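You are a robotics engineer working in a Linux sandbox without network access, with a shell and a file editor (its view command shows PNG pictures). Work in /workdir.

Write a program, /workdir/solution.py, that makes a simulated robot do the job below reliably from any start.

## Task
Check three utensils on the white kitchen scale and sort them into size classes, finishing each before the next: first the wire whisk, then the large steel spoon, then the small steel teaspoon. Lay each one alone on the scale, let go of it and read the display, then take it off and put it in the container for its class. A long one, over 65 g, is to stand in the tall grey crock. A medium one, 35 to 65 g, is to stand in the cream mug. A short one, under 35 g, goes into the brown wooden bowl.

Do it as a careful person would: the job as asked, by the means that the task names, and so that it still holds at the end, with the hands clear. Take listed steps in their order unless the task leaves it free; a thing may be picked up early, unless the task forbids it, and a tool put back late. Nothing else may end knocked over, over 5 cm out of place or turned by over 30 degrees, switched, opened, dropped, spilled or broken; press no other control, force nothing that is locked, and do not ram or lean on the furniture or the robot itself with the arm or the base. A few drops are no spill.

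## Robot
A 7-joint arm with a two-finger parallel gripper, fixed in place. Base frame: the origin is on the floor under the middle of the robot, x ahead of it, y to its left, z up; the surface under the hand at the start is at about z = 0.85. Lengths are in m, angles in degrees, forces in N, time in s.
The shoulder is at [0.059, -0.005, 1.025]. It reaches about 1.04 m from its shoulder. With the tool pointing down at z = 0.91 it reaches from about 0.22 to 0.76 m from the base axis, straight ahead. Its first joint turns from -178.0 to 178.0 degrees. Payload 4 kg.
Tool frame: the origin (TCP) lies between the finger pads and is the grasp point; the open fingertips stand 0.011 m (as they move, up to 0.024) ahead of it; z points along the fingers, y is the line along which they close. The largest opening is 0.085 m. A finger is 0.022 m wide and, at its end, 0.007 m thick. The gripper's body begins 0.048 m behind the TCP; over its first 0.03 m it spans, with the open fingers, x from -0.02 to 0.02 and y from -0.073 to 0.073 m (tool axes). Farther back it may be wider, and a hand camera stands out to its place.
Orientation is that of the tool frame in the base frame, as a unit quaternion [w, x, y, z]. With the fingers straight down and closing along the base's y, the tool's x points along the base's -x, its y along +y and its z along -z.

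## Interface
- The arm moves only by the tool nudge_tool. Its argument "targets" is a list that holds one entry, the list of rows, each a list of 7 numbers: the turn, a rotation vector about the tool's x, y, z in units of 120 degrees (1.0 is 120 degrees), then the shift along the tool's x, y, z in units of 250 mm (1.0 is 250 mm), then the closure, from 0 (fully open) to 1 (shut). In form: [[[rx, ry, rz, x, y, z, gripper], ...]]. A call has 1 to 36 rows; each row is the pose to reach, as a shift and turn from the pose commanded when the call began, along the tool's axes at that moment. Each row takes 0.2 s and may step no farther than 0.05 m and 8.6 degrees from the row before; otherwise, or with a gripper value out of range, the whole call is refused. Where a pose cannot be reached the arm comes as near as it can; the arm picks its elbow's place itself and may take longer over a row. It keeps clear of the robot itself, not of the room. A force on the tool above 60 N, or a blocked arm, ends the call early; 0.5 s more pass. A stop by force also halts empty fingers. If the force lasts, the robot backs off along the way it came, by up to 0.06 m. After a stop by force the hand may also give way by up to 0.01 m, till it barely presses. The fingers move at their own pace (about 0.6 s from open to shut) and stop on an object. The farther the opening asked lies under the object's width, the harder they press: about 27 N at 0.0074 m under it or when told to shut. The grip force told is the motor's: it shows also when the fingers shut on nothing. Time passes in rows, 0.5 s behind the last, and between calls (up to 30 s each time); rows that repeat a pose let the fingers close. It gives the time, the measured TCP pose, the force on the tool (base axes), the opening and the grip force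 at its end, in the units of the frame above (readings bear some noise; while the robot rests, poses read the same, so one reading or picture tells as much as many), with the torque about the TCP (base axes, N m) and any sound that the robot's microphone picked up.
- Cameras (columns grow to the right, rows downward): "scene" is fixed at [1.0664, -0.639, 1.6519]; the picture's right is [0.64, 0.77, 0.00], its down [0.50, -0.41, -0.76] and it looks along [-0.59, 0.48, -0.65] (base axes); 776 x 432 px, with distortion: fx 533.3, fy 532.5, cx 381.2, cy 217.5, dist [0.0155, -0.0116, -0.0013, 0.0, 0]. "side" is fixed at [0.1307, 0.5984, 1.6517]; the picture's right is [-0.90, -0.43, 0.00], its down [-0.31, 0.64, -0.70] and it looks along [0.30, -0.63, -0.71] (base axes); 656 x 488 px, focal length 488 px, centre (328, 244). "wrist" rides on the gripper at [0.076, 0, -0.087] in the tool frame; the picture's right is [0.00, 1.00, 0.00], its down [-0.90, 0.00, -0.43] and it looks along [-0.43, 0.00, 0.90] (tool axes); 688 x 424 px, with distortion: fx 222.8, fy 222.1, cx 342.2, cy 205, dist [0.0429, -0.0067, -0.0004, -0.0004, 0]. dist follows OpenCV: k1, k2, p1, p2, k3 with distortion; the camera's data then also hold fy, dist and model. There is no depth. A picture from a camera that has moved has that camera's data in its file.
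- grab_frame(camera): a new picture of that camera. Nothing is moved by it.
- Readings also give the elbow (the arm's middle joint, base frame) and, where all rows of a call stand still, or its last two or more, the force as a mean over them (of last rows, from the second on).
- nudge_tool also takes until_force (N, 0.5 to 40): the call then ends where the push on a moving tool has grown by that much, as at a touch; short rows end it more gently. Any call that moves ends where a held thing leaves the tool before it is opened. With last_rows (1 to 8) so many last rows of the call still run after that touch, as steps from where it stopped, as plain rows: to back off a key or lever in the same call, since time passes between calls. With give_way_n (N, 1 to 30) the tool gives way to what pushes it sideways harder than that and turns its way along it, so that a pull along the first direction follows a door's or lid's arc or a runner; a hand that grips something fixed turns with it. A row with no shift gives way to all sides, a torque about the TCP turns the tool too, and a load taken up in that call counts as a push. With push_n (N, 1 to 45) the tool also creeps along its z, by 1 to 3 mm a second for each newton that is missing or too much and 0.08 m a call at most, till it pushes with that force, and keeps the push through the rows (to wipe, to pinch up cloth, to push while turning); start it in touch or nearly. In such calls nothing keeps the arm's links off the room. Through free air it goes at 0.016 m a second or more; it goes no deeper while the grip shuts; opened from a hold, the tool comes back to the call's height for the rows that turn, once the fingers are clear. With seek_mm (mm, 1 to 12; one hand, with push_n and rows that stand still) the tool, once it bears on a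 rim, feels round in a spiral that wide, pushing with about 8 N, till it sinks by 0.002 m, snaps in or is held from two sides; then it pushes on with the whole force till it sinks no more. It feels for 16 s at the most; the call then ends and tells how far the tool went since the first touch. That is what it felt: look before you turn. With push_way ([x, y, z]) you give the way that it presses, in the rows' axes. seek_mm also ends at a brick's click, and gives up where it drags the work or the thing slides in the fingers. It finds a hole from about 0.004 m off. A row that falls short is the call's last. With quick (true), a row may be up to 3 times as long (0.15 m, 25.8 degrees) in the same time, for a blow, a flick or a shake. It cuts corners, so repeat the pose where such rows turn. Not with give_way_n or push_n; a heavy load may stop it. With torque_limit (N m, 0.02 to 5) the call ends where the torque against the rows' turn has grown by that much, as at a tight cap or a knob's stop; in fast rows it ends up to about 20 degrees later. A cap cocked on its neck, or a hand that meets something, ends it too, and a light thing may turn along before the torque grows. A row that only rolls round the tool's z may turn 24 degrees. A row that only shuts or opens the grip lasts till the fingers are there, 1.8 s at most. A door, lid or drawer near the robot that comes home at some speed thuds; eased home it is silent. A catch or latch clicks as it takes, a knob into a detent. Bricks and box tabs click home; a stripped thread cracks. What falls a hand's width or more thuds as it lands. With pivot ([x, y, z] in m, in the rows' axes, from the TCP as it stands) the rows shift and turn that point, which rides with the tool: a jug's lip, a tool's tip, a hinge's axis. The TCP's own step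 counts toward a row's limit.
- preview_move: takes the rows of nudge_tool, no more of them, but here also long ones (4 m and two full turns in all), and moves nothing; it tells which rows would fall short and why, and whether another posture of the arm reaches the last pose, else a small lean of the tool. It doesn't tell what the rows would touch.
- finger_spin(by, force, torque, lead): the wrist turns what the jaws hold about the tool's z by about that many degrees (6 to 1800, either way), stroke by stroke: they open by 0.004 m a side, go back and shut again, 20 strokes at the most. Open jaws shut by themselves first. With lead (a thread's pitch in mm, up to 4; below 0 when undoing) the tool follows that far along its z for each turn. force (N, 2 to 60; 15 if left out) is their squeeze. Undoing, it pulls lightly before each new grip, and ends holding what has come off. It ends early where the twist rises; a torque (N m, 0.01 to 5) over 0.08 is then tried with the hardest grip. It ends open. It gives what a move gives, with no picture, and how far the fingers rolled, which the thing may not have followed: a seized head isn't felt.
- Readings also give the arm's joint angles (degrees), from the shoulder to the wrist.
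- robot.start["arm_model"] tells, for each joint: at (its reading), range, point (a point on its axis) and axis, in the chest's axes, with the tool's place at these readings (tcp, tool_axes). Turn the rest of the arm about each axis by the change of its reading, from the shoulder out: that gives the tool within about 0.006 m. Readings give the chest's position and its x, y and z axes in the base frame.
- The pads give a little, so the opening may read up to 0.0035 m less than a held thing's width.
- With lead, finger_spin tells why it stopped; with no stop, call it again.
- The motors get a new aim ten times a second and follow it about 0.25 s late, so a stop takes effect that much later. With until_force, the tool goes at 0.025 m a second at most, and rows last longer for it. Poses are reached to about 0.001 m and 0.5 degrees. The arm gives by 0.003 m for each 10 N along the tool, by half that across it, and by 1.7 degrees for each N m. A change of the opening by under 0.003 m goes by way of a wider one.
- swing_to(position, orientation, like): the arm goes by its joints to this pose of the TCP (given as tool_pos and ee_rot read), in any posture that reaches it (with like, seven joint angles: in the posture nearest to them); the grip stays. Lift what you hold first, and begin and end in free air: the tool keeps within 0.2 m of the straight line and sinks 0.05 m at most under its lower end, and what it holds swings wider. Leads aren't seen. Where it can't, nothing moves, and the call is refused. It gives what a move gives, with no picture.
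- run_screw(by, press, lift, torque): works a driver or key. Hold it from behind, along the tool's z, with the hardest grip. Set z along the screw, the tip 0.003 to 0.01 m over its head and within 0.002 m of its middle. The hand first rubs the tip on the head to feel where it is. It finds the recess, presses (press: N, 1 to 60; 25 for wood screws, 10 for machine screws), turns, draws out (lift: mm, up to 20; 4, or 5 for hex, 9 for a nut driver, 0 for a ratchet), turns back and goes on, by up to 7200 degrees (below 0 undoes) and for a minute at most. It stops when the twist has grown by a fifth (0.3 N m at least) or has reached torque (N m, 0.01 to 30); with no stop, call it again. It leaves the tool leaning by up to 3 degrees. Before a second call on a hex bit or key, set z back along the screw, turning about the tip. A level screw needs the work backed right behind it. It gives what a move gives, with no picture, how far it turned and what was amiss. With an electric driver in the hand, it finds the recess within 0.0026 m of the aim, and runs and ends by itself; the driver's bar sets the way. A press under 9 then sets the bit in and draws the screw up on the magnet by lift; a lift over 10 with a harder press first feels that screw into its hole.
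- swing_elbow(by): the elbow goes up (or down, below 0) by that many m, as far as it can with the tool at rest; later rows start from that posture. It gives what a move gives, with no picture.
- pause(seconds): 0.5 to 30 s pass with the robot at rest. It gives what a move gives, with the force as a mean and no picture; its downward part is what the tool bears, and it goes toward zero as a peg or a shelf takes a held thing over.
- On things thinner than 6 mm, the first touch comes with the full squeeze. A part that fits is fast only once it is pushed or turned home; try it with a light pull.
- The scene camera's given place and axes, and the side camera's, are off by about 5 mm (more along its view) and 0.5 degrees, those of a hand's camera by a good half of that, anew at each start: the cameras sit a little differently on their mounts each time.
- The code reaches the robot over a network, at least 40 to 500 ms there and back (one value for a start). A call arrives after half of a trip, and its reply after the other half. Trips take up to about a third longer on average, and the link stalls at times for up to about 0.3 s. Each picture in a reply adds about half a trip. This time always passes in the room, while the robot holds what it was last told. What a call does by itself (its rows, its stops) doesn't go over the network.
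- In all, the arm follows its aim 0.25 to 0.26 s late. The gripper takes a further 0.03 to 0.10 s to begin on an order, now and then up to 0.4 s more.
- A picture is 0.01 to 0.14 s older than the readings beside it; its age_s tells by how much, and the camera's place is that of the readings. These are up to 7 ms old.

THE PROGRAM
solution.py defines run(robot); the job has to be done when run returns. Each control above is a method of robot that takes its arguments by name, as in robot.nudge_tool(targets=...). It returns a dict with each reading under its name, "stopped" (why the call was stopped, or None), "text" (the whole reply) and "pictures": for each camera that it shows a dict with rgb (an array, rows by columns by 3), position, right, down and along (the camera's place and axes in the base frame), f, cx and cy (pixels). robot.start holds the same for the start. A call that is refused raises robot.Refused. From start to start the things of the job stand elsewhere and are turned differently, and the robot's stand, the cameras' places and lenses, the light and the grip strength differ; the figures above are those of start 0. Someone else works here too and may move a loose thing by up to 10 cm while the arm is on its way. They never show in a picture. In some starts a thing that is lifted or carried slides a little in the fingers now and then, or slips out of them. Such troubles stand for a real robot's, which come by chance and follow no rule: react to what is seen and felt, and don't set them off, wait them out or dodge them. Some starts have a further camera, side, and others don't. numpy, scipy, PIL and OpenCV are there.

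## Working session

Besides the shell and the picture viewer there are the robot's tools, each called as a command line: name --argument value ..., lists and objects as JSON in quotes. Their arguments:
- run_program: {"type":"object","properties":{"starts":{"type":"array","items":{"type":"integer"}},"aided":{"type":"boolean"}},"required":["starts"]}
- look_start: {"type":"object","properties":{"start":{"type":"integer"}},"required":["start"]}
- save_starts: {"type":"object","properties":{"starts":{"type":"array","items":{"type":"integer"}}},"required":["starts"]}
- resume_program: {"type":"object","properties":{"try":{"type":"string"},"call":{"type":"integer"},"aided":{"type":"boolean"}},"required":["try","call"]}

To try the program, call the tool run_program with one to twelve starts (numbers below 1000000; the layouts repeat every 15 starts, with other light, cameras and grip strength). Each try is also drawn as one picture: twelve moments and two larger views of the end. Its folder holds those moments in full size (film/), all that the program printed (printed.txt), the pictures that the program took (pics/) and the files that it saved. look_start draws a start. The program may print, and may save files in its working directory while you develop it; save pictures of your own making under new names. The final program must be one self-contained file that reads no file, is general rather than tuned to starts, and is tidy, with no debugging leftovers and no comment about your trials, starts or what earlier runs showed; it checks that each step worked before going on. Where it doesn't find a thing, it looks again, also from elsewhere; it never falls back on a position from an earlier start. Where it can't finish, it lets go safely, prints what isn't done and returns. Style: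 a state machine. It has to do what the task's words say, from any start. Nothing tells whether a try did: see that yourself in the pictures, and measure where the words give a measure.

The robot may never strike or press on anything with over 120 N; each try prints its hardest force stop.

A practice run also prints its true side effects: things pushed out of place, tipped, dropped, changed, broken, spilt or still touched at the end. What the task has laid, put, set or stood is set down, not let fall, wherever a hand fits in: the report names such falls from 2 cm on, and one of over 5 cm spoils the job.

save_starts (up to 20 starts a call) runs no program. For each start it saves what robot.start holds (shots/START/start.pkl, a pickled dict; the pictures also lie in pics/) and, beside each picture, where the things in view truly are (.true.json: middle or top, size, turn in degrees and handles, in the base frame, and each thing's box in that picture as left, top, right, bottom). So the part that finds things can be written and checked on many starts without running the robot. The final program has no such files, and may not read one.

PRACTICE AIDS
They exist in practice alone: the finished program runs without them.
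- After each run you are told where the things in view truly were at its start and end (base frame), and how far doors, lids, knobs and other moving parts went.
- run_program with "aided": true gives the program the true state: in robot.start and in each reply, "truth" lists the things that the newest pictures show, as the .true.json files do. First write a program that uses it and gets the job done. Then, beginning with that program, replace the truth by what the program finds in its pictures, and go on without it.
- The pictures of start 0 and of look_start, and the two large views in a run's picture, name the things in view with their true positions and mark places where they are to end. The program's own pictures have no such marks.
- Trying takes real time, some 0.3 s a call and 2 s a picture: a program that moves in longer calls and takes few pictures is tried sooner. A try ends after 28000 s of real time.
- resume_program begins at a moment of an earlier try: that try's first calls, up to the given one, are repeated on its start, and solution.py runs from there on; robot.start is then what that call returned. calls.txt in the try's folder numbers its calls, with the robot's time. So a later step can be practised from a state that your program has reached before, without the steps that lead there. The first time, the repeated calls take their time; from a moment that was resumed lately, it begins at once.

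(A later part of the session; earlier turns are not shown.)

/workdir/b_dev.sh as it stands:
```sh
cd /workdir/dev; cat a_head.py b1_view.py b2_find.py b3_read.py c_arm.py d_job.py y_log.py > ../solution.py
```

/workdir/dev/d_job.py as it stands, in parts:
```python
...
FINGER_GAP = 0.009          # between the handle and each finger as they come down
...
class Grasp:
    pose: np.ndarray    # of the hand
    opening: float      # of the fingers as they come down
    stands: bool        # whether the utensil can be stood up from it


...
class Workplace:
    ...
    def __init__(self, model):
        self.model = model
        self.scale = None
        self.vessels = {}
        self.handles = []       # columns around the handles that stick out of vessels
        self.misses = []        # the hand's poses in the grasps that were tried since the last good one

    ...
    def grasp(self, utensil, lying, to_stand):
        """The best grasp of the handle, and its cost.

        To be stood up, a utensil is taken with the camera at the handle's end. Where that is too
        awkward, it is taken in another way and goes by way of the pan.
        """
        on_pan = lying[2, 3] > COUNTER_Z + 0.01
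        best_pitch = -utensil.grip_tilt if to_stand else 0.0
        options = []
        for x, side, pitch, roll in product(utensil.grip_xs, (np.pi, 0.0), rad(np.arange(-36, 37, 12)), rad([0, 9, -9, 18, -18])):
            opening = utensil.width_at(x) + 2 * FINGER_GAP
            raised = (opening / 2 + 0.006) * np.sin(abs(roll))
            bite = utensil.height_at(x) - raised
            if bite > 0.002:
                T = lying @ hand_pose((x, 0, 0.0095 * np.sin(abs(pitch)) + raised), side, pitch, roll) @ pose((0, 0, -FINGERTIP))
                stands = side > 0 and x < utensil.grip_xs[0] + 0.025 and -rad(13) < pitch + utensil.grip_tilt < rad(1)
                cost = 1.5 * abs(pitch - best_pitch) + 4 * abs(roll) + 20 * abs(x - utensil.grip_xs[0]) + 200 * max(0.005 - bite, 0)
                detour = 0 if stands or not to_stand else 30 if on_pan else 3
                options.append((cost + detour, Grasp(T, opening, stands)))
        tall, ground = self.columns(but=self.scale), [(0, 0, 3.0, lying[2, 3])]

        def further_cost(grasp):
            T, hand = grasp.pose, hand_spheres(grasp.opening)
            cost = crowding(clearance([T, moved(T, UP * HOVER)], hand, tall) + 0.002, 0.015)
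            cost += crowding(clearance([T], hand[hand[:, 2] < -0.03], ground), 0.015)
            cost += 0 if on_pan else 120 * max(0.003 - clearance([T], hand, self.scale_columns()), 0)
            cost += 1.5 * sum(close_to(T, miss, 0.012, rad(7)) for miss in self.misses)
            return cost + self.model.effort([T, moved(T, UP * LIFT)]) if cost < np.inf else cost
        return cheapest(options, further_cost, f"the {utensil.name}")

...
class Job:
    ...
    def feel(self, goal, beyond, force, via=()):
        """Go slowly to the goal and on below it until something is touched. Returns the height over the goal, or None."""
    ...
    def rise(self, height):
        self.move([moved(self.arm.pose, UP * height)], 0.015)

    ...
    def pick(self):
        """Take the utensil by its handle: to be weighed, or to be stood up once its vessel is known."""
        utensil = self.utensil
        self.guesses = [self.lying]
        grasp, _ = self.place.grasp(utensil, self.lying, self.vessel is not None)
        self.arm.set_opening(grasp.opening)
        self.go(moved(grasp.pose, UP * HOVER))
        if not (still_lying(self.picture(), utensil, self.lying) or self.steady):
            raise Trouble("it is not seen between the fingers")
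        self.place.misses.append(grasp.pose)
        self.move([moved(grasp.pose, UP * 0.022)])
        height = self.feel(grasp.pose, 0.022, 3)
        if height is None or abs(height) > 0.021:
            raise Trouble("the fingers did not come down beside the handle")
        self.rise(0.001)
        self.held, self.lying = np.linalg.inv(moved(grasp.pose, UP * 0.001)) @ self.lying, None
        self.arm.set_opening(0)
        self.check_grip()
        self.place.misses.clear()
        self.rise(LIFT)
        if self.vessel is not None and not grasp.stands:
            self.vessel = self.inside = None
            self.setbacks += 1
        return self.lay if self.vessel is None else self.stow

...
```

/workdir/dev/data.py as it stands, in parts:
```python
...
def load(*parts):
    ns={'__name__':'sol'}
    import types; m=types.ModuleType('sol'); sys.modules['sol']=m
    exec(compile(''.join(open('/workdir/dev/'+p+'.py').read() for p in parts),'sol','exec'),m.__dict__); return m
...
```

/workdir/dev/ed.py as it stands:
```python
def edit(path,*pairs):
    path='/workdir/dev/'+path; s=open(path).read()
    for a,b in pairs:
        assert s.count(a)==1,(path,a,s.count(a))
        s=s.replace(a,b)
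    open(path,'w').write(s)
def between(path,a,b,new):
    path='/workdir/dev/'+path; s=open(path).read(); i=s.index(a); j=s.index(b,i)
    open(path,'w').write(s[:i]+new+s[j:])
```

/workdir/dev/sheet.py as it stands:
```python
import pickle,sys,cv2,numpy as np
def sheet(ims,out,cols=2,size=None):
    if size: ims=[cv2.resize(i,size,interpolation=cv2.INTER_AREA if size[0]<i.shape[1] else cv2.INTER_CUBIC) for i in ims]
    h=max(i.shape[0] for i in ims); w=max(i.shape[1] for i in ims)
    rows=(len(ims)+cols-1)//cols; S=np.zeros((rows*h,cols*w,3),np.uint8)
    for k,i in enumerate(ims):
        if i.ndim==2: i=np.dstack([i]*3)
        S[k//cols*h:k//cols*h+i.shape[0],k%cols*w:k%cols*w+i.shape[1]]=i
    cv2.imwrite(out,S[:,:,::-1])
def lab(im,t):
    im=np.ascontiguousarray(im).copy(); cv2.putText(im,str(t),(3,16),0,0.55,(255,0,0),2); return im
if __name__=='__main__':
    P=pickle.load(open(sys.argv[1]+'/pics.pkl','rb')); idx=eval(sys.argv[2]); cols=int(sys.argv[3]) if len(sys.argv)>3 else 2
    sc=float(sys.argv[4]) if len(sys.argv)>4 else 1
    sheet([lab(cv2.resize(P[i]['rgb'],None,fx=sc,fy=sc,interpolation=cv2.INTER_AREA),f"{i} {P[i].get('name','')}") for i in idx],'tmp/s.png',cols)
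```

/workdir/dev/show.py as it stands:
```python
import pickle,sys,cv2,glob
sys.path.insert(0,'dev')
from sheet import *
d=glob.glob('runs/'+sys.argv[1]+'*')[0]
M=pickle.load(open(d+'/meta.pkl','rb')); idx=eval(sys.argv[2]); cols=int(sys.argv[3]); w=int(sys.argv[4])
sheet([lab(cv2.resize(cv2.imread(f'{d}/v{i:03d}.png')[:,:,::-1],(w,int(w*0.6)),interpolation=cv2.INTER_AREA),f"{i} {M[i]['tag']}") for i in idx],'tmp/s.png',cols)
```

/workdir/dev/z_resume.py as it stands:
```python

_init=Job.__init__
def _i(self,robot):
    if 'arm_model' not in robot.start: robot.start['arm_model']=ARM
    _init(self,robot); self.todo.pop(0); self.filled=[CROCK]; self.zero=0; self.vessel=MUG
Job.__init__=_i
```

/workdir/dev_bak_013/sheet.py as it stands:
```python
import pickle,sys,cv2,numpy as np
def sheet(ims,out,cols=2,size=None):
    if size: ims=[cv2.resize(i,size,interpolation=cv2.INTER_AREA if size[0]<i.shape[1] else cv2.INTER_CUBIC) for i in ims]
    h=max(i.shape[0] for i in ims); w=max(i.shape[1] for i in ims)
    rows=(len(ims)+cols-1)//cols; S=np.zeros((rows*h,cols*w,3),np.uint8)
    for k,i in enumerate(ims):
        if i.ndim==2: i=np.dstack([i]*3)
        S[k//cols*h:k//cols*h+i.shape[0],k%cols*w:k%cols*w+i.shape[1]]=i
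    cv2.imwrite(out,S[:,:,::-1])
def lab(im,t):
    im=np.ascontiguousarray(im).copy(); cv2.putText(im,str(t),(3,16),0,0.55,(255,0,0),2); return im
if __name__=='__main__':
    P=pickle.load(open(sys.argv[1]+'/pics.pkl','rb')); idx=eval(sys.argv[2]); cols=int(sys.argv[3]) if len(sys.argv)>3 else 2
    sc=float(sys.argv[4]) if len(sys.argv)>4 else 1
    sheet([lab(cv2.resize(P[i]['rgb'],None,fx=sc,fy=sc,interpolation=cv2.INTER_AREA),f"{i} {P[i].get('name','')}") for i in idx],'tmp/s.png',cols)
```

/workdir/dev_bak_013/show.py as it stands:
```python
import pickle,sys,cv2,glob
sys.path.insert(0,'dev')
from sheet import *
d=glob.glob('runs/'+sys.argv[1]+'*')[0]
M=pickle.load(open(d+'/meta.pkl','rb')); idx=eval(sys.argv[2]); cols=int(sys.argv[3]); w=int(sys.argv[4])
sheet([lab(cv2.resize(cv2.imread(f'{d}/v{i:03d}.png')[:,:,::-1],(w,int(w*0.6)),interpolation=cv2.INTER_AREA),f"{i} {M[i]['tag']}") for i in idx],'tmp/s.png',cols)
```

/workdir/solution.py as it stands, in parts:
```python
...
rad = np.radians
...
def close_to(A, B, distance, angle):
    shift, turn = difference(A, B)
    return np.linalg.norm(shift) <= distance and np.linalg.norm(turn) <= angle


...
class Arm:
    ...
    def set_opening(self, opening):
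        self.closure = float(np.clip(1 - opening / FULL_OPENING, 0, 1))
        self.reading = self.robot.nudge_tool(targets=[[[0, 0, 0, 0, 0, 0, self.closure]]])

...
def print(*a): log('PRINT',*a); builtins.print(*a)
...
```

resume_program --try "013_start41" --call 139 --aided true

```text
start 41: the program ran to its end; ended at 753 s after 247 calls; force stops 0; side effects: none; picture: runs/015_start41/film.png
truly, at the start (base frame, m): whisk middle [0.321, -0.397, 0.873], turned -130.0 degrees; kitchen scale pan top [0.468, -0.104, 0.868], turned -90.0 degrees; utensil crock middle [0.803, 0.19, 0.93], turned 150.0 degrees; tablespoon middle [0.384, 0.294, 0.859], turned 166.0 degrees; mug middle [0.7, -0.182, 0.897], turned -90.0 degrees; teaspoon middle [0.295, 0.061, 0.857], turned -123.0 degrees; wooden bowl middle [0.552, 0.118, 0.882], turned 4.0 degrees
truly, at the end (base frame, m): whisk middle [0.816, 0.194, 0.97], turned -164.0 degrees; kitchen scale pan top [0.468, -0.104, 0.868], turned -90.0 degrees; utensil crock middle [0.803, 0.19, 0.93], turned 150.0 degrees; tablespoon middle [0.652, -0.279, 0.859], turned 174.0 degrees; mug middle [0.7, -0.182, 0.897], turned -90.0 degrees; teaspoon middle [0.295, 0.061, 0.857], turned -123.0 degrees; wooden bowl middle [0.552, 0.118, 0.882], turned 4.0 degrees; trivet middle [0.654, -0.383, 0.859], turned -87.0 degrees; left hot plate heat dial middle [0.878, -0.44, 0.893], turned to 210.0 degrees (shut 210.0, open 0.0); kitchen scale middle [0.45, -0.104, 0.859], turned -90.0 degrees; kitchen scale tare button middle [0.364, -0.159, 0.869], slid to -0.0 (shut 0.0, open 0.002); dial middle [1.07, -0.119, 0.898], turned to 0.0 degrees (shut 0.0, open 355.0); kitchen timer middle [1.07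, -0.119, 0.867], turned -102.0 degrees
truly, parts that move: kitchen scale tare button slides from 0 (shut) to 2 (open) mm: -0 at the start, -0 to -0 on the way, -0 at the end; dial turns from 0 (shut) to 355 (open) degrees: 0 at the start, 0 to 0 on the way, 0 at the end; left hot plate heat dial turns from 210 (shut) to 0 (open) degrees: 210 at the start, 210 to 210 on the way, 210 at the end; right hot plate heat dial turns from 210 (shut) to 0 (open) degrees: 210 at the start, 210 to 210 on the way, 210 at the end
tablespoon: the handle is not in the fingers
tablespoon: the handle is not in the fingers
tablespoon: the handle is not in the fingers
tablespoon: the handle is not in the fingers
tablespoon: the handle is not in the fingers
tablespoon: the handle is not in the fingers
tablespoon: the handle is not in the fingers
tablespoon: the handle is not in the fingers
tablespoon: the handle is not in the fingers
tablespoon: the handle is not in the fingers
tablespoon: the handle is not in the fingers
tablespoon: the handle is not in the fingers
tablespoon: the handle is not in the fingers
tablespoon: the handle is not in the fingers
tablespoon: the handle is not in the fingers
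Not done: tablespoon, teaspoon
```

```bash
cd /workdir; grep -v "  pic\|locate/look\|survey\|find_vessels" runs/015_start41/log.txt | cut -c1-190 | head -90
```

```text
    > find_scale [ 0.45  -0.103  0.85 ] 0 ERR -0.2 0.6 0.3 tilt 0
    > likely_vessels crock [0.802 0.19  0.85 ] 0 ERR -0.6 -0.4 0.0 tilt 0
    > find_vessel crock [0.802 0.189 0.85 ] 0 ERR -0.7 -0.8 0.0 tilt 0
    > find_vessel crock [0.803 0.188 0.85 ] 0 ERR 0.0 -2.2 0.0 tilt 0
    > likely_vessels mug [ 0.701 -0.164  0.85 ] 0 ERR 0.5 1.0 90.0 tilt 0 | [0.981 0.035 0.85 ] 0 ERR -197.6 281.3 90.0 tilt 0
    > find_vessel mug [ 0.7   -0.162  0.85 ] -92 ERR -1.2 -0.3 -2.0 tilt 0
    > find_vessel mug [ 0.701 -0.166  0.85 ] -92 ERR 3.0 1.1 -2.0 tilt 0
    > likely_vessels bowl [0.551 0.116 0.85 ] 0 ERR -0.8 -1.5 0.0 tilt 0
    > find_vessel bowl [0.551 0.116 0.85 ] 0 ERR -1.4 -2.4 0.0 tilt 0
    > find_vessel bowl [0.552 0.117 0.85 ] 0 ERR -0.3 -1.4 0.0 tilt 0
== choose tablespoon cpu 16.1
    > likely_utensils [ 0.651 -0.275  0.85 ] 172 ERR 0.4 -0.6 0.4 tilt 0 | [0.558 0.699 0.85 ] 89 ERR 228.0 -952.5 -83.1 tilt 0 | [ 0.651 -0.283  0.85 ] 165 ERR -1.1 6.9 -7.2 tilt 0 | [ 0.43
== inspect tablespoon cpu 19.3
  mv SW inspect/look_at_vessel/look_for_vessel 7.1s 47 deg [0.527 0.024 1.105] 0.0848 [ 12   9   2  89  11  66 -37] off 2 0.7 
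  mv SW inspect/look_at_vessel/look_for_vessel 2.8s 37 deg [ 0.6   -0.14   1.092] 0.0848 [-13  16   2  85  -1  54   1] off 2 0.9 
    > find_vessel mug [ 0.701 -0.162  0.85 ] -92 ERR -0.8 1.0 -2.0 tilt 0
    > find_vessel mug [ 0.696 -0.169  0.85 ] -88 ERR 5.8 -4.1 2.0 tilt 0
== locate tablespoon cpu 19.7
    > find_utensil [ 0.649 -0.275  0.85 ] 172 ERR 1.6 -0.5 0.2 tilt 0 {'whi': [0.27, 0.25], 'tab': [0.6, 0.34], 'tea': [0.47, 0.44]}
== pick tablespoon cpu 21.8
    > grasp x -0.020 dir [ 0.   -0.16 -0.99] cost 2.69 stands True
  mv SW pick 3.5s 59 deg [ 0.669 -0.282  0.912] 0.0282 [-29  62   1  29 -10  92  21] off 2 0.3 
    > still_lying True 0.71 0.70 -0.02 [1. 1. 8.] [ 0.649 -0.275  0.85 ] 172 ERR 1.6 -0.5 0.2 tilt 0
  mv pick 416.9 [ 0.6692 -0.2815  0.8984] [-0.3, 0.2, 0.4] 0.0282 0.2 [-28  62   1  30  -9  90  21] 
  mv pick/feel 418.4 [ 0.6695 -0.2816  0.8942] [-1.4, -0.4, -0.1] 0.0282 0.0 [-28  62   1  31  -9  90  22] dz 0.0394 stopped in row 4: the force on the tool 
  mv pick/feel 419.8 [ 0.6695 -0.2818  0.8942] [-0.1, -0.7, -0.4] 0.0282 0.0 [-28  62   1  31  -9  90  22] dz 0.0394 stopped in row 3: the force on the tool 
  mv pick/rise 420.8 [ 0.6696 -0.2818  0.8951] [-0.1, 0.3, -0.4] 0.0282 0.1 [-28  62   1  31  -9  90  22] 
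PRINT tablespoon: the handle is not in the fingers
== recover tablespoon cpu 22.1
  mv recover/withdraw 426.9 [ 0.6683 -0.2827  0.9825] [0.2, 0.2, 0.1] 0.0181 0.1 [-29  68   1   2 -10 113  18] dz -0.0128 SHORT der); short by 0.013 m and 0.0 degrees)
joints allow a turn about the tool's z of: [190.0, -150.0]
chest position: [0.0001, 0.0, 1.0249]
chest a
== choose tablespoon cpu 22.1
== locate tablespoon cpu 22.1
    > find_utensil [ 0.65  -0.275  0.85 ] 172 ERR 1.1 -0.5 0.2 tilt 0 {'whi': [0.27, 0.26], 'tab': [0.59, 0.33], 'tea': [0.43, 0.4]}
== pick tablespoon cpu 23.9
    > grasp x -0.020 dir [-0.41  0.   -0.91] cost 4.05 stands False
  mv SW pick 1.6s 14 deg [ 0.66  -0.276  0.911] 0.0285 [-29  40   0  80 -12  39  29] off 1 0.3 
    > still_lying True 0.65 0.28 -0.02 [ 2.  0. -1.] [ 0.65  -0.275  0.85 ] 172 ERR 1.1 -0.5 0.2 tilt 0
  mv pick 440.6 [ 0.6603 -0.2776  0.8977] [-0.3, 0.7, 0.3] 0.0285 0.1 [-30  41  -1  81 -13  37  30] 
  mv pick/feel 442.2 [ 0.6606 -0.2776  0.894 ] [-0.2, 0.0, -0.1] 0.0285 0.1 [-30  41  -1  81 -13  36  30] dz 0.0402 stopped in row 4: the force on the tool 
  mv pick/feel 443.6 [ 0.6603 -0.2773  0.8939] [0.1, 0.4, 0.3] 0.0285 0.0 [-30  41  -1  81 -13  36  30] dz 0.0401 stopped in row 4: the force on the tool 
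  mv pick/rise 444.6 [ 0.6603 -0.2774  0.895 ] [0.2, 0.0, 0.9] 0.0285 0.0 [-30  41  -1  81 -13  36  30] 
PRINT tablespoon: the handle is not in the fingers
== recover tablespoon cpu 24.3
  mv recover/withdraw 450.7 [ 0.6599 -0.2773  0.9952] [-0.1, 0.5, -0.2] 0.0182 0.0 [-29  35   0  72 -11  50  27] 
== choose tablespoon cpu 24.3
== locate tablespoon cpu 24.3
    > find_utensil [ 0.649 -0.275  0.85 ] 172 ERR 1.6 -0.7 0.3 tilt 0 {'whi': [0.25, 0.23], 'tab': [0.6, 0.33], 'tea': [0.45, 0.42]}
== pick tablespoon cpu 26.2
    > grasp x -0.040 dir [-0.59  0.   -0.81] cost 4.18 stands False
  mv SW pick 2.4s 29 deg [ 0.676 -0.278  0.91 ] 0.0318 [-34  38  -6  91 -28  20  46] off 2 0.8 
    > still_lying True 0.71 0.36 -0.01 [-1.  1.  0.] [ 0.649 -0.275  0.85 ] 172 ERR 1.6 -0.7 0.3 tilt 0
  mv pick 461.4 [ 0.6754 -0.2792  0.8986] [-0.4, -0.3, -0.1] 0.0318 0.0 [-36  39  -8  91 -28  18  48] 
  mv pick/feel 462.9 [ 0.6743 -0.2793  0.8932] [-0.7, -0.1, 0.7] 0.0323 0.1 [-36  40  -9  92 -28  17  48] dz 0.0402 stopped in row 4: the force on the tool 
  mv pick/feel 464.4 [ 0.6748 -0.2792  0.8932] [-1.1, 0.4, 1.0] 0.0321 0.0 [-36  40  -9  92 -28  17  48] dz 0.0402 stopped in row 4: the force on the tool 
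  mv pick/rise 465.3 [ 0.6742 -0.278   0.8938] [0.2, 0.3, -0.4] 0.0321 0.1 [-36  40  -9  92 -28  17  48] 
PRINT tablespoon: the handle is not in the fingers
== recover tablespoon cpu 26.6
  mv recover/withdraw 471.7 [ 0.6754 -0.2782  1.0136] [0.1, 0.7, 0.3] 0.018 0.1 [-31  31   0  83 -23  35  38] 
== choose tablespoon cpu 26.6
== locate tablespoon cpu 26.6
    > find_utensil [ 0.65  -0.275  0.85 ] 172 ERR 1.5 -0.5 -0.1 tilt 0 {'whi': [0.24, 0.21], 'tab': [0.59, 0.3], 'tea': [0.47, 0.42]}
== pick tablespoon cpu 28.6
    > grasp x -0.020 dir [ 0.   -0.16 -0.99] cost 4.19 stands True
  mv SW pick 3.5s 59 deg [ 0.669 -0.282  0.912] 0.0276 [-29  62   1  29  -9  92  21] off 2 0.1 
    > still_lying True 0.71 0.67 -0.02 [ 1.  1. 13.] [ 0.65  -0.275  0.85 ] 172 ERR 1.5 -0.5 -0.1 tilt 0
  mv pick 483.9 [ 0.668  -0.2816  0.8999] [0.5, 0.1, -0.4] 0.0276 0.0 [-29  62   1  31  -9  90  21] 
  mv pick/feel 485.4 [ 0.6683 -0.2814  0.8943] [-0.7, 0.5, 1.0] 0.0276 0.0 [-28  62   1  32  -9  89  21] dz 0.0395 stopped in row 4: the force on the tool 
  mv pick/feel 486.8 [ 0.6683 -0.2814  0.8943] [0.6, 0.3, 1.6] 0.0276 0.1 [-28  62   1  32  -9  89  21] dz 0.0395 stopped in row 3: the force on the tool 
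  mv pick/rise 487.7 [ 0.6683 -0.2805  0.8942] [0.4, 0.4, -0.5] 0.0276 0.0 [-28  62   1  32  -9  89  21] 
PRINT tablespoon: the handle is not in the fingers
== recover tablespoon cpu 29.1
  mv recover/withdraw 497.1 [ 0.6681 -0.2787  0.9936] [0.2, 0.4, 0.8] 0.0181 0.0 [-28  69 -65   1  55 113  16] 
== choose tablespoon cpu 29.1
== locate tablespoon cpu 29.1
    > find_utensil [ 0.65  -0.275  0.85 ] 172 ERR 1.1 -0.7 0.3 tilt 0 {'whi': [0.25, 0.21], 'tab': [0.58, 0.29], 'tea': [0.43, 0.42]}
== pick tablespoon cpu 31.2
    > grasp x 0.005 dir [ 0. -0. -1.] cost 4.22 stands False
  mv SW pick 2.7s 40 deg [ 0.646 -0.274  0.909] 0.0244 [-25  53   1  47  -1  79  18] off 1 0.7 
    > still_lying True 0.75 0.69 0.00 [1. 0. 7.] [ 0.65  -0.275  0.85 ] 172 ERR 1.1 -0.7 0.3 tilt 0
  mv pick 512.9 [ 0.6432 -0.2741  0.8981] [-0.2, 0.6, -0.1] 0.0244 0.1 [-25  54   1  49  -1  78  18] 
  mv pick/feel 514.4 [ 0.6443 -0.2741  0.8918] [0.2, -0.1, 0.9] 0.0244 0.0 [-25  54   1  49  -1  77  18] dz 0.0398 stopped in row 4: the force on the tool 
  mv pick/feel 515.8 [ 0.644  -0.2743  0.8918] [-0.2, 0.5, 0.5] 0.0244 0.0 [-25  54   1  49  -1  77  18] dz 0.0398 stopped in row 3: the force on the tool 
  mv pick/rise 516.7 [ 0.6442 -0.2744  0.8925] [-0.4, 0.0, -0.1] 0.0244 0.1 [-25  54   1  49  -1  77  18] 
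PRINT tablespoon: the handle is not in the fingers
== recover tablespoon cpu 31.7
  mv recover/withdraw 523.3 [ 0.6432 -0.2758  0.9927] [0.1, 0.4, -0.6] 0.0179 0.0 [-25  52   1  35  -1  94  18] 
== choose tablespoon cpu 31.7
```

```bash
cd /workdir; export OMP_NUM_THREADS=1 OPENBLAS_NUM_THREADS=1; grep "  pic" runs/015_start41/log.txt | sed -n 13,24p | tr '\n' ';'; python3 dev/show.py 015_start41 "[12,14,15,17,19,23]" 3 600
```

```text
  pic 12 inspect/look_at_vessel/look_for_vessel wrist;  pic 13 inspect/vessel_from_afar scene;  pic 14 locate/look_for_utensil wrist;  pic 15 pick wrist;  pic 16 locate/look_for_utensil wrist;  pic 17 pick wrist;  pic 18 locate/look_for_utensil wrist;  pic 19 pick wrist;  pic 20 locate/look_for_utensil wrist;  pic 21 pick wrist;  pic 22 locate/look_for_utensil wrist;  pic 23 pick wrist;
```

View /workdir/tmp/s.png

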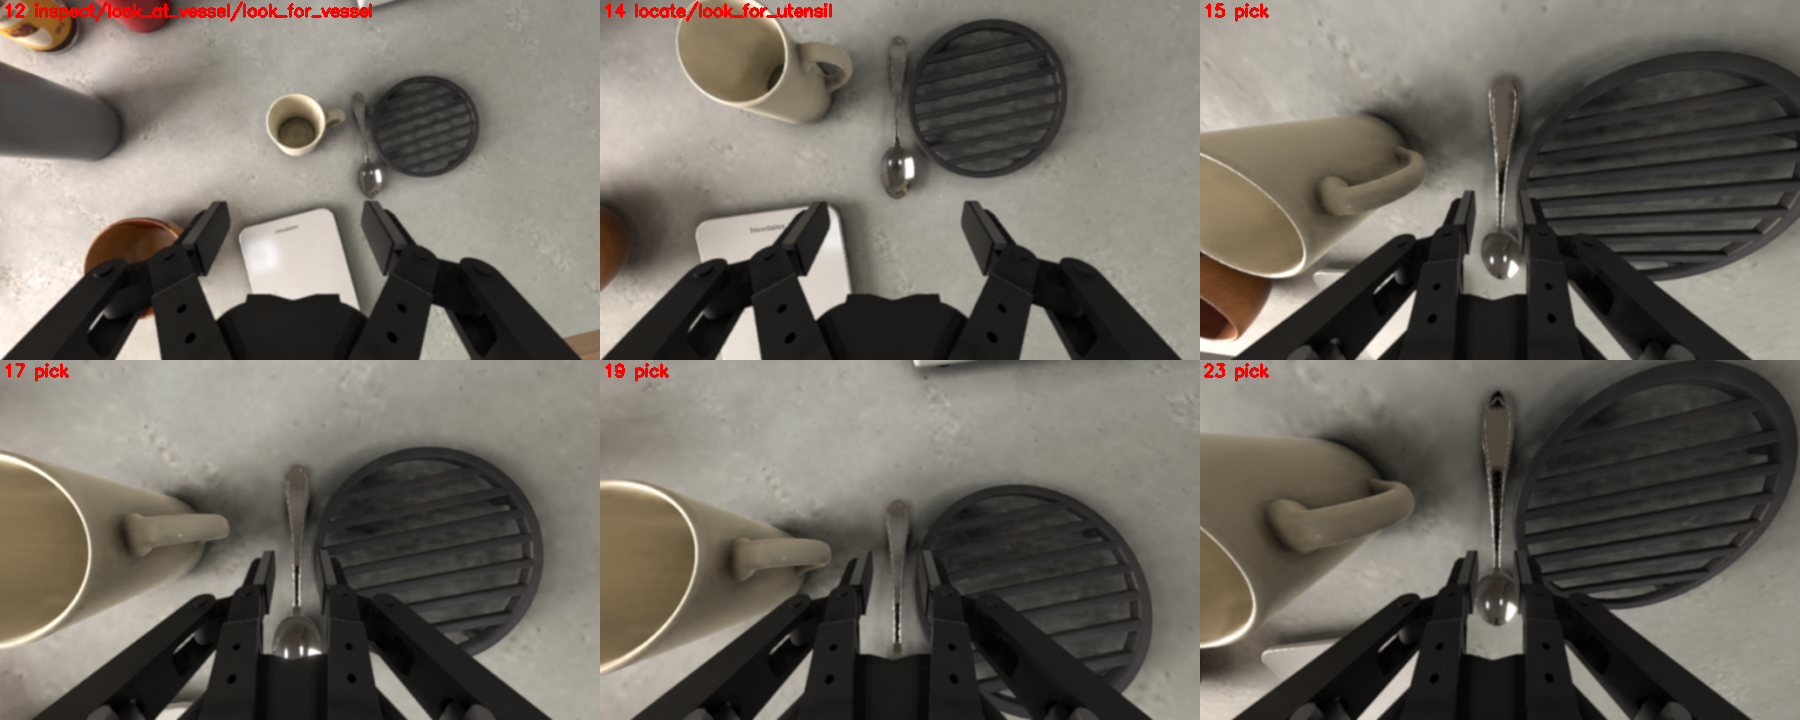

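```bash
cd /workdir; python3 - <<'E'
import sys; sys.path.insert(0,'dev')
from ed import *
edit('d_job.py',
("""        self.misses = []        # the hand's poses in the grasps that were tried since the last good one""",
 """        self.misses = []        # the grasps that were tried since the last good one"""),
("""    opening: float      # of the fingers as they come down
""","""    x: float            # where on the handle
    opening: float      # of the fingers as they come down
"""),
("Grasp(T, opening, stands)","Grasp(T, x, opening, stands)"),
("""                options.append((cost + detour, Grasp""","""                cost += 1.5 * sum(miss.x == x for miss in self.misses)
                options.append((cost + detour, Grasp"""),
("""            cost += 1.5 * sum(close_to(T, miss, 0.012, rad(7)) for miss in self.misses)
""",""),
("self.place.misses.append(grasp.pose)","self.place.misses.append(grasp.x)"),
("1.5 * sum(miss.x == x for miss in self.misses)","1.5 * self.misses.count(x)"),
("# the grasps that were tried since the last good one","# the places on the handle that were tried since the last good grip"),
("""        height = self.feel(grasp.pose, 0.022, 3)
        if height is None or abs""","""        height = self.feel(grasp.pose, 0.022, 3)
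        if height is not None and height > 0.006:
            # A finger has landed on something: try closer to the handle.
            self.rise(0.003)
            self.arm.set_opening(grasp.opening - 1.4 * FINGER_GAP)
            height = self.feel(grasp.pose, 0.022, 3)
        if height is None or abs"""),
)
E
cat > b_res.sh <<'E'
cd /workdir; sh b_dev.sh; python3 -c "
import pickle;s=pickle.load(open('shots/$1/start.pkl','rb'));print('ARM=',repr(s['arm_model']))" >> solution.py; cat dev/z_resume.py >> solution.py
E
sh b_res.sh 41
```

```text
(no output)
```

resume_program --try "013_start41" --call 139 --aided true

```text
start 41: the program ran to its end; ended at 708 s after 194 calls; force stops 0; side effects: none; picture: runs/016_start41/film.png
truly, at the start (base frame, m): whisk middle [0.321, -0.397, 0.873], turned -130.0 degrees; kitchen scale pan top [0.468, -0.104, 0.868], turned -90.0 degrees; utensil crock middle [0.803, 0.19, 0.93], turned 150.0 degrees; tablespoon middle [0.384, 0.294, 0.859], turned 166.0 degrees; mug middle [0.7, -0.182, 0.897], turned -90.0 degrees; teaspoon middle [0.295, 0.061, 0.857], turned -123.0 degrees; wooden bowl middle [0.552, 0.118, 0.882], turned 4.0 degrees
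truly, at the end (base frame, m): whisk middle [0.816, 0.194, 0.97], turned -164.0 degrees; kitchen scale pan top [0.468, -0.104, 0.868], turned -90.0 degrees; utensil crock middle [0.803, 0.19, 0.93], turned 150.0 degrees; tablespoon middle [0.73, -0.169, 0.934], turned 164.0 degrees; mug middle [0.7, -0.182, 0.897], turned -90.0 degrees; teaspoon middle [0.586, 0.124, 0.895], turned -171.0 degrees; wooden bowl middle [0.553, 0.119, 0.882], turned 2.0 degrees; kitchen scale middle [0.45, -0.104, 0.859], turned -90.0 degrees; kitchen scale tare button middle [0.364, -0.159, 0.869], slid to -0.0 (shut 0.0, open 0.002)
truly, parts that move: left hot plate heat dial turns from 210 (shut) to 0 (open) degrees: 210 at the start, 210 to 210 on the way, 210 at the end; kitchen scale tare button slides from 0 (shut) to 2 (open) mm: -0 at the start, -0 to -0 on the way, -0 at the end; dial turns from 0 (shut) to 355 (open) degrees: 0 at the start, 0 to 0 on the way, 0 at the end; right hot plate heat dial turns from 210 (shut) to 0 (open) degrees: 210 at the start, 210 to 210 on the way, 210 at the end
tablespoon: the handle is not in the fingers
tablespoon: the handle is not in the fingers
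tablespoon: 46 g, for the mug
tablespoon: the handle is not in the fingers
tablespoon: in the mug
teaspoon: 24 g, for the bowl
teaspoon: in the bowl
```

```bash
cd /workdir; grep "grasp x\|feel\|PRINT\|MOVED\|gained" runs/016_start41/log.txt | cut -c1-170
```

```text
    > grasp x -0.020 dir [ 0.   -0.16 -0.99] cost 2.74 stands True
  mv pick/feel 435.3 [ 0.6697 -0.2817  0.8942] [0.2, -0.4, 0.4] 0.0283 0.1 [-28  63   2  30 -10  90  22] dz 0.0394 stopped in row 4: the force on the tool 
  mv pick/feel 436.7 [ 0.67   -0.2822  0.8941] [-0.4, -0.7, 1.7] 0.0283 0.0 [-28  63   2  31 -10  90  22] dz 0.0393 stopped in row 3: the force on the tool 
  mv pick/feel 440.3 [ 0.6703 -0.2821  0.8939] [-0.5, 0.4, 0.1] 0.0151 0.0 [-28  63   2  30 -10  90  22] dz 0.0391 stopped in row 4: the force on the tool 
  mv pick/feel 441.8 [ 0.67   -0.2819  0.8939] [0.6, 0.0, 0.6] 0.0151 0.0 [-28  62   2  32 -10  89  22] dz 0.0391 stopped in row 4: the force on the tool 
PRINT tablespoon: the handle is not in the fingers
    > grasp x -0.040 dir [-0.59  0.   -0.81] cost 4.19 stands False
  mv pick/feel 465.0 [ 0.6763 -0.2806  0.8932] [-1.0, -0.5, 1.1] 0.0325 0.1 [-35  40  -7  91 -31  18  50] dz 0.0402 stopped in row 4: the force on the tool 
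  mv pick/feel 466.4 [ 0.676  -0.28    0.8931] [-0.3, -0.1, 0.5] 0.0325 0.0 [-35  40  -8  92 -31  17  50] dz 0.0401 stopped in row 3: the force on the tool 
  mv pick/feel 469.8 [ 0.6761 -0.2779  0.8938] [0.4, 1.4, 0.7] 0.0194 0.5 [-34  40  -7  92 -31  18  50] dz 0.0408 stopped in row 3: the force on the tool 
  mv pick/feel 471.3 [ 0.6753 -0.2781  0.894 ] [0.0, -0.5, 0.4] 0.0194 0.1 [-35  40  -8  92 -31  17  50] dz 0.0410 stopped in row 4: the force on the tool 
PRINT tablespoon: the handle is not in the fingers
    > grasp x 0.005 dir [ 0. -0. -1.] cost 4.18 stands False
  mv pick/feel 490.9 [ 0.644  -0.2755  0.8917] [0.0, 0.2, 0.0] 0.0242 0.0 [-25  54   2  49  -1  77  19] dz 0.0397 stopped in row 3: the force on the tool 
  mv pick/feel 492.4 [ 0.6439 -0.2753  0.8916] [-0.2, 0.9, 0.3] 0.0242 0.2 [-25  54   2  50  -1  76  18] dz 0.0396 stopped in row 4: the force on the tool 
  mv pick/feel 496.3 [ 0.644  -0.2745  0.8864] [-1.1, 0.1, 0.5] 0.0121 0.0 [-25  54   2  50  -1  76  19] dz 0.0344 stopped in row 6: the force on the tool 
  mv pick/feel 497.6 [ 0.645  -0.275   0.8867] [-0.3, -0.2, 0.9] 0.0121 0.1 [-25  54   2  50  -1  76  19] dz 0.0347 stopped in row 3: the force on the tool 
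  mv lay/feel 510.3 [ 0.4653 -0.0994  0.9098] [-0.4, 0.7, -0.6] 0.0072 39.8 [-12  24   2 104  -1  53 -30] dz 0.0248 stopped in row 4: the force on the tool 
  mv lay/feel 511.8 [ 0.4665 -0.1006  0.9059] [0.5, -0.2, 0.6] 0.0072 39.7 [-13  24   2 104  -1  52 -30] dz 0.0209 stopped in row 4: the force on the tool 
   MOVED tablespoon [ 0.651 -0.276  0.859] [ 0.472 -0.107  0.877] 135.0 0
PRINT tablespoon: 46 g, for the mug
    > grasp x -0.040 dir [ 0. -0. -1.] cost 0.01 stands True
  mv pick/feel 550.9 [ 0.4999 -0.136   0.8913] [0.1, 0.0, -0.6] 0.0316 0.1 [-17  30   0  97   0  53 -27] dz 0.0213 stopped in row 11: the force on the tool
PRINT tablespoon: the handle is not in the fingers
   MOVED tablespoon [ 0.472 -0.107  0.877] [ 0.478 -0.115  0.877] 135.0 0
    > grasp x -0.040 dir [ 0. -0. -1.] cost 0.01 stands True
  mv pick/feel 572.4 [ 0.5073 -0.1429  0.8913] [0.2, 1.7, 0.4] 0.0322 0.3 [-17  31   1  95  -1  54 -26] dz 0.0213 stopped in row 10: the force on the tool
   MOVED tablespoon [ 0.478 -0.115  0.877] [ 0.739 -0.173  1.075] 166.0 69
  mv stow/feel 596.0 [ 0.7254 -0.1684  0.9917] [0.3, 0.3, 0.2] 0.0144 39.6 [-14  34   0 115   0 -38   0] dz 0.0230 stopped in row 10: the force on the tool
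   MOVED tablespoon [ 0.739 -0.173  1.075] [ 0.73  -0.169  0.934] 164.0 53
    > has_gained True 445
PRINT tablespoon: in the mug
    > grasp x -0.030 dir [ 0.21 -0.   -0.98] cost 0.33 stands True
  mv pick/feel 634.2 [0.3133 0.0886 0.8756] [-0.3, 0.4, -0.6] 0.026 0.1 [ 24  18  -2 124   9  49  24] dz 0.0221 stopped in row 9: the force on the tool 
  mv lay/feel 644.4 [ 0.493  -0.0801  0.8945] [0.5, -0.1, 0.7] 0.0083 39.7 [-4 32  1 93 10 63 44] dz 0.0080 stopped in row 9: the force on the tool 
   MOVED teaspoon [0.295 0.061 0.857] [ 0.469 -0.104  0.875] -135.0 0
PRINT teaspoon: 24 g, for the bowl
    > grasp x -0.030 dir [ 0. -0. -1.] cost 0.05 stands True
  mv pick/feel 681.7 [ 0.4886 -0.083   0.8919] [0.9, 0.2, 0.8] 0.0254 0.1 [-12  27  -2 102   1  51  56] dz 0.0219 stopped in row 10: the force on the tool
   MOVED teaspoon [ 0.469 -0.104  0.875] [0.61  0.131 0.99 ] -167.0 34
  mv stow/feel 700.1 [0.5985 0.1274 0.9266] [0.3, 0.4, -0.3] 0.0082 39.7 [ 13  23   0 114   0   9   0] dz 0.0052 stopped in row 36: the force on the tool
   MOVED teaspoon [0.61  0.131 0.99 ] [0.586 0.124 0.895] -171.0 33
    > has_gained True 938
PRINT teaspoon: in the bowl
```

View /workdir/runs/016_start41/film.png

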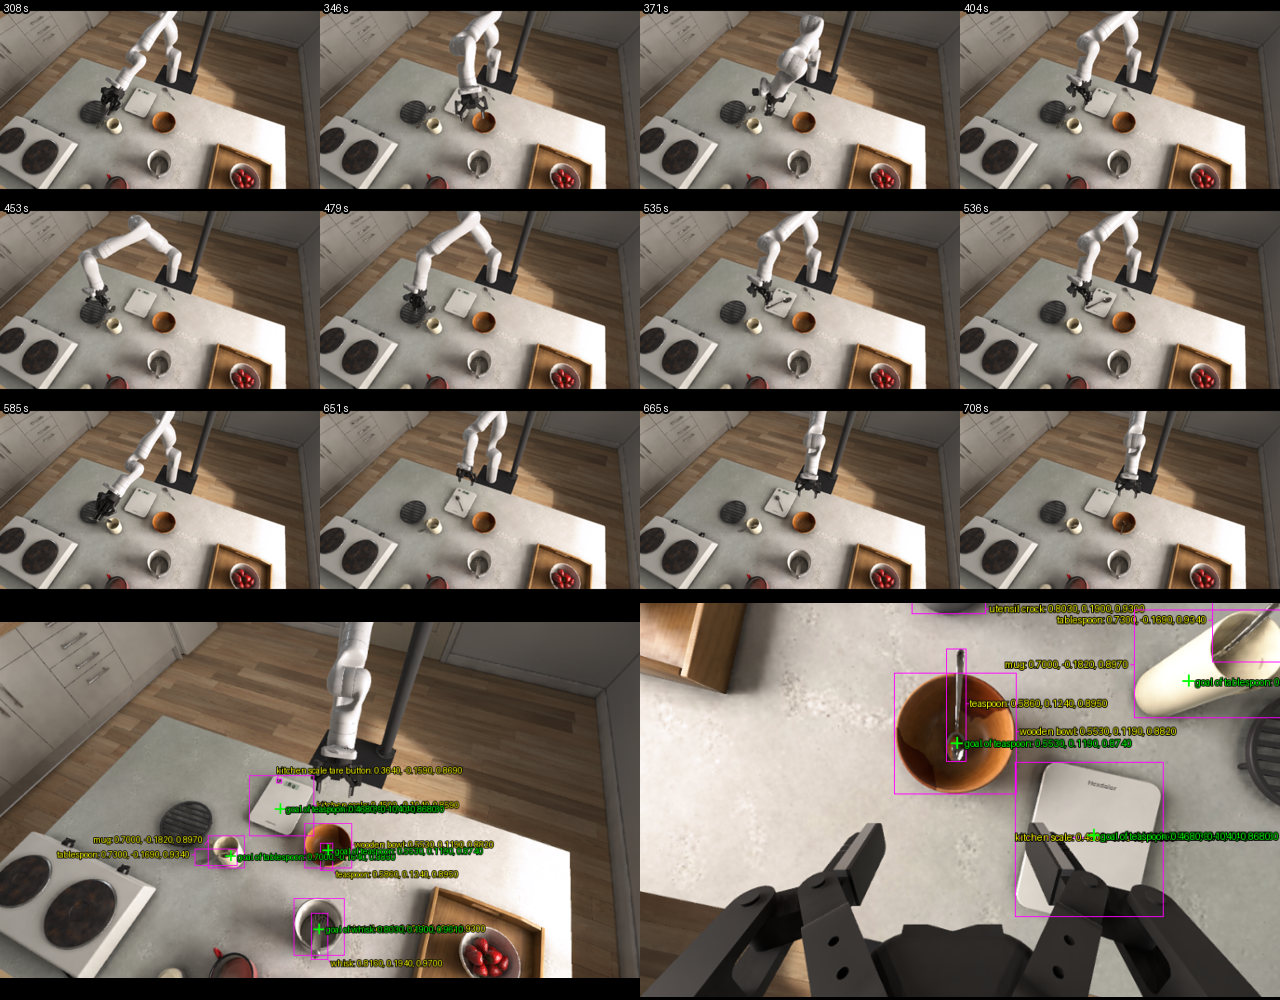

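```bash
cd /workdir; for u in whisk tablespoon teaspoon; do echo $u; for f in runs/01[0236]*/log.txt; do awk -v u=$u '/^== /{c=$3} /stow\/feel/&&c==u{ if (match($0,/dz [-0-9.]+ stopped in row [0-9]+/)) printf "%s; ", substr($0,RSTART+3,RLENGTH-3); else printf "NONE; "}' $f; done | sed 's/stopped in row/r/g'; echo; done; grep -B6 "stow/feel 700" runs/016_start41/log.txt | cut -c1-170
```

```text
whisk
0.0157 r 28; 0.0059 r 31; 0.0171 r 27; 0.0063 r 31; 0.0072 r 30; 0.0317 r 28; 0.0290 r 30; 0.0359 r 27; 0.0328 r 28; 0.0240 r 31; 0.0261 r 31; 0.0318 r 29; 0.0362 r 27; 0.0075 r 30; 0.0408 r 26; 0.0372 r 27; 0.0239 r 31; 
tablespoon
0.0056 r 10; 0.0017 r 10; 0.0018 r 10; NONE; 0.0043 r 10; 0.0045 r 10; 0.0208 r 11; 0.0219 r 10; 0.0208 r 11; 0.0149 r 13; 0.0202 r 11; 0.0195 r 11; 0.0503 r 30; 0.0046 r 10; 0.0168 r 12; 0.0208 r 11; 0.0194 r 11; 0.0210 r 10; 0.0230 r 10; 
teaspoon
0.0096 r 35; 0.0060 r 36; 0.0038 r 36; 0.0053 r 36; 0.0032 r 36; 0.0238 r 36; 0.0209 r 36; 0.0220 r 36; 0.0229 r 36; 0.0211 r 36; 0.0228 r 36; 0.0255 r 36; 0.0270 r 35; 0.0046 r 36; 0.0271 r 35; 0.0052 r 36; 
  mv stow 686.7 [ 0.4881 -0.0846  0.9932] [0.3, 0.3, -0.4] 0.0082 39.5 [-13  20  -2  92   1  68  56] 
  mv SW stow 2.4s 30 deg [0.556 0.026 1.007] 0.0082 [ 2 16 -2 97  2 50 25] off 1 0.9 
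  mv SW stow 2.3s 25 deg [0.623 0.134 1.021] 0.0082 [ 13  18   0 100   0  28   0] off 0 0.7 
  pic 44 stow/vessel_from_afar scene
   MOVED teaspoon [ 0.469 -0.104  0.875] [0.61  0.131 0.99 ] -167.0 34
    > find_vessel bowl None (in view)
  mv stow/feel 700.1 [0.5985 0.1274 0.9266] [0.3, 0.4, -0.3] 0.0082 39.7 [ 13  23   0 114   0   9   0] dz 0.0052 stopped in row 36: the force on the tool
```

```bash
cd /workdir; sh b_dev.sh
```

```text
(no output)
```

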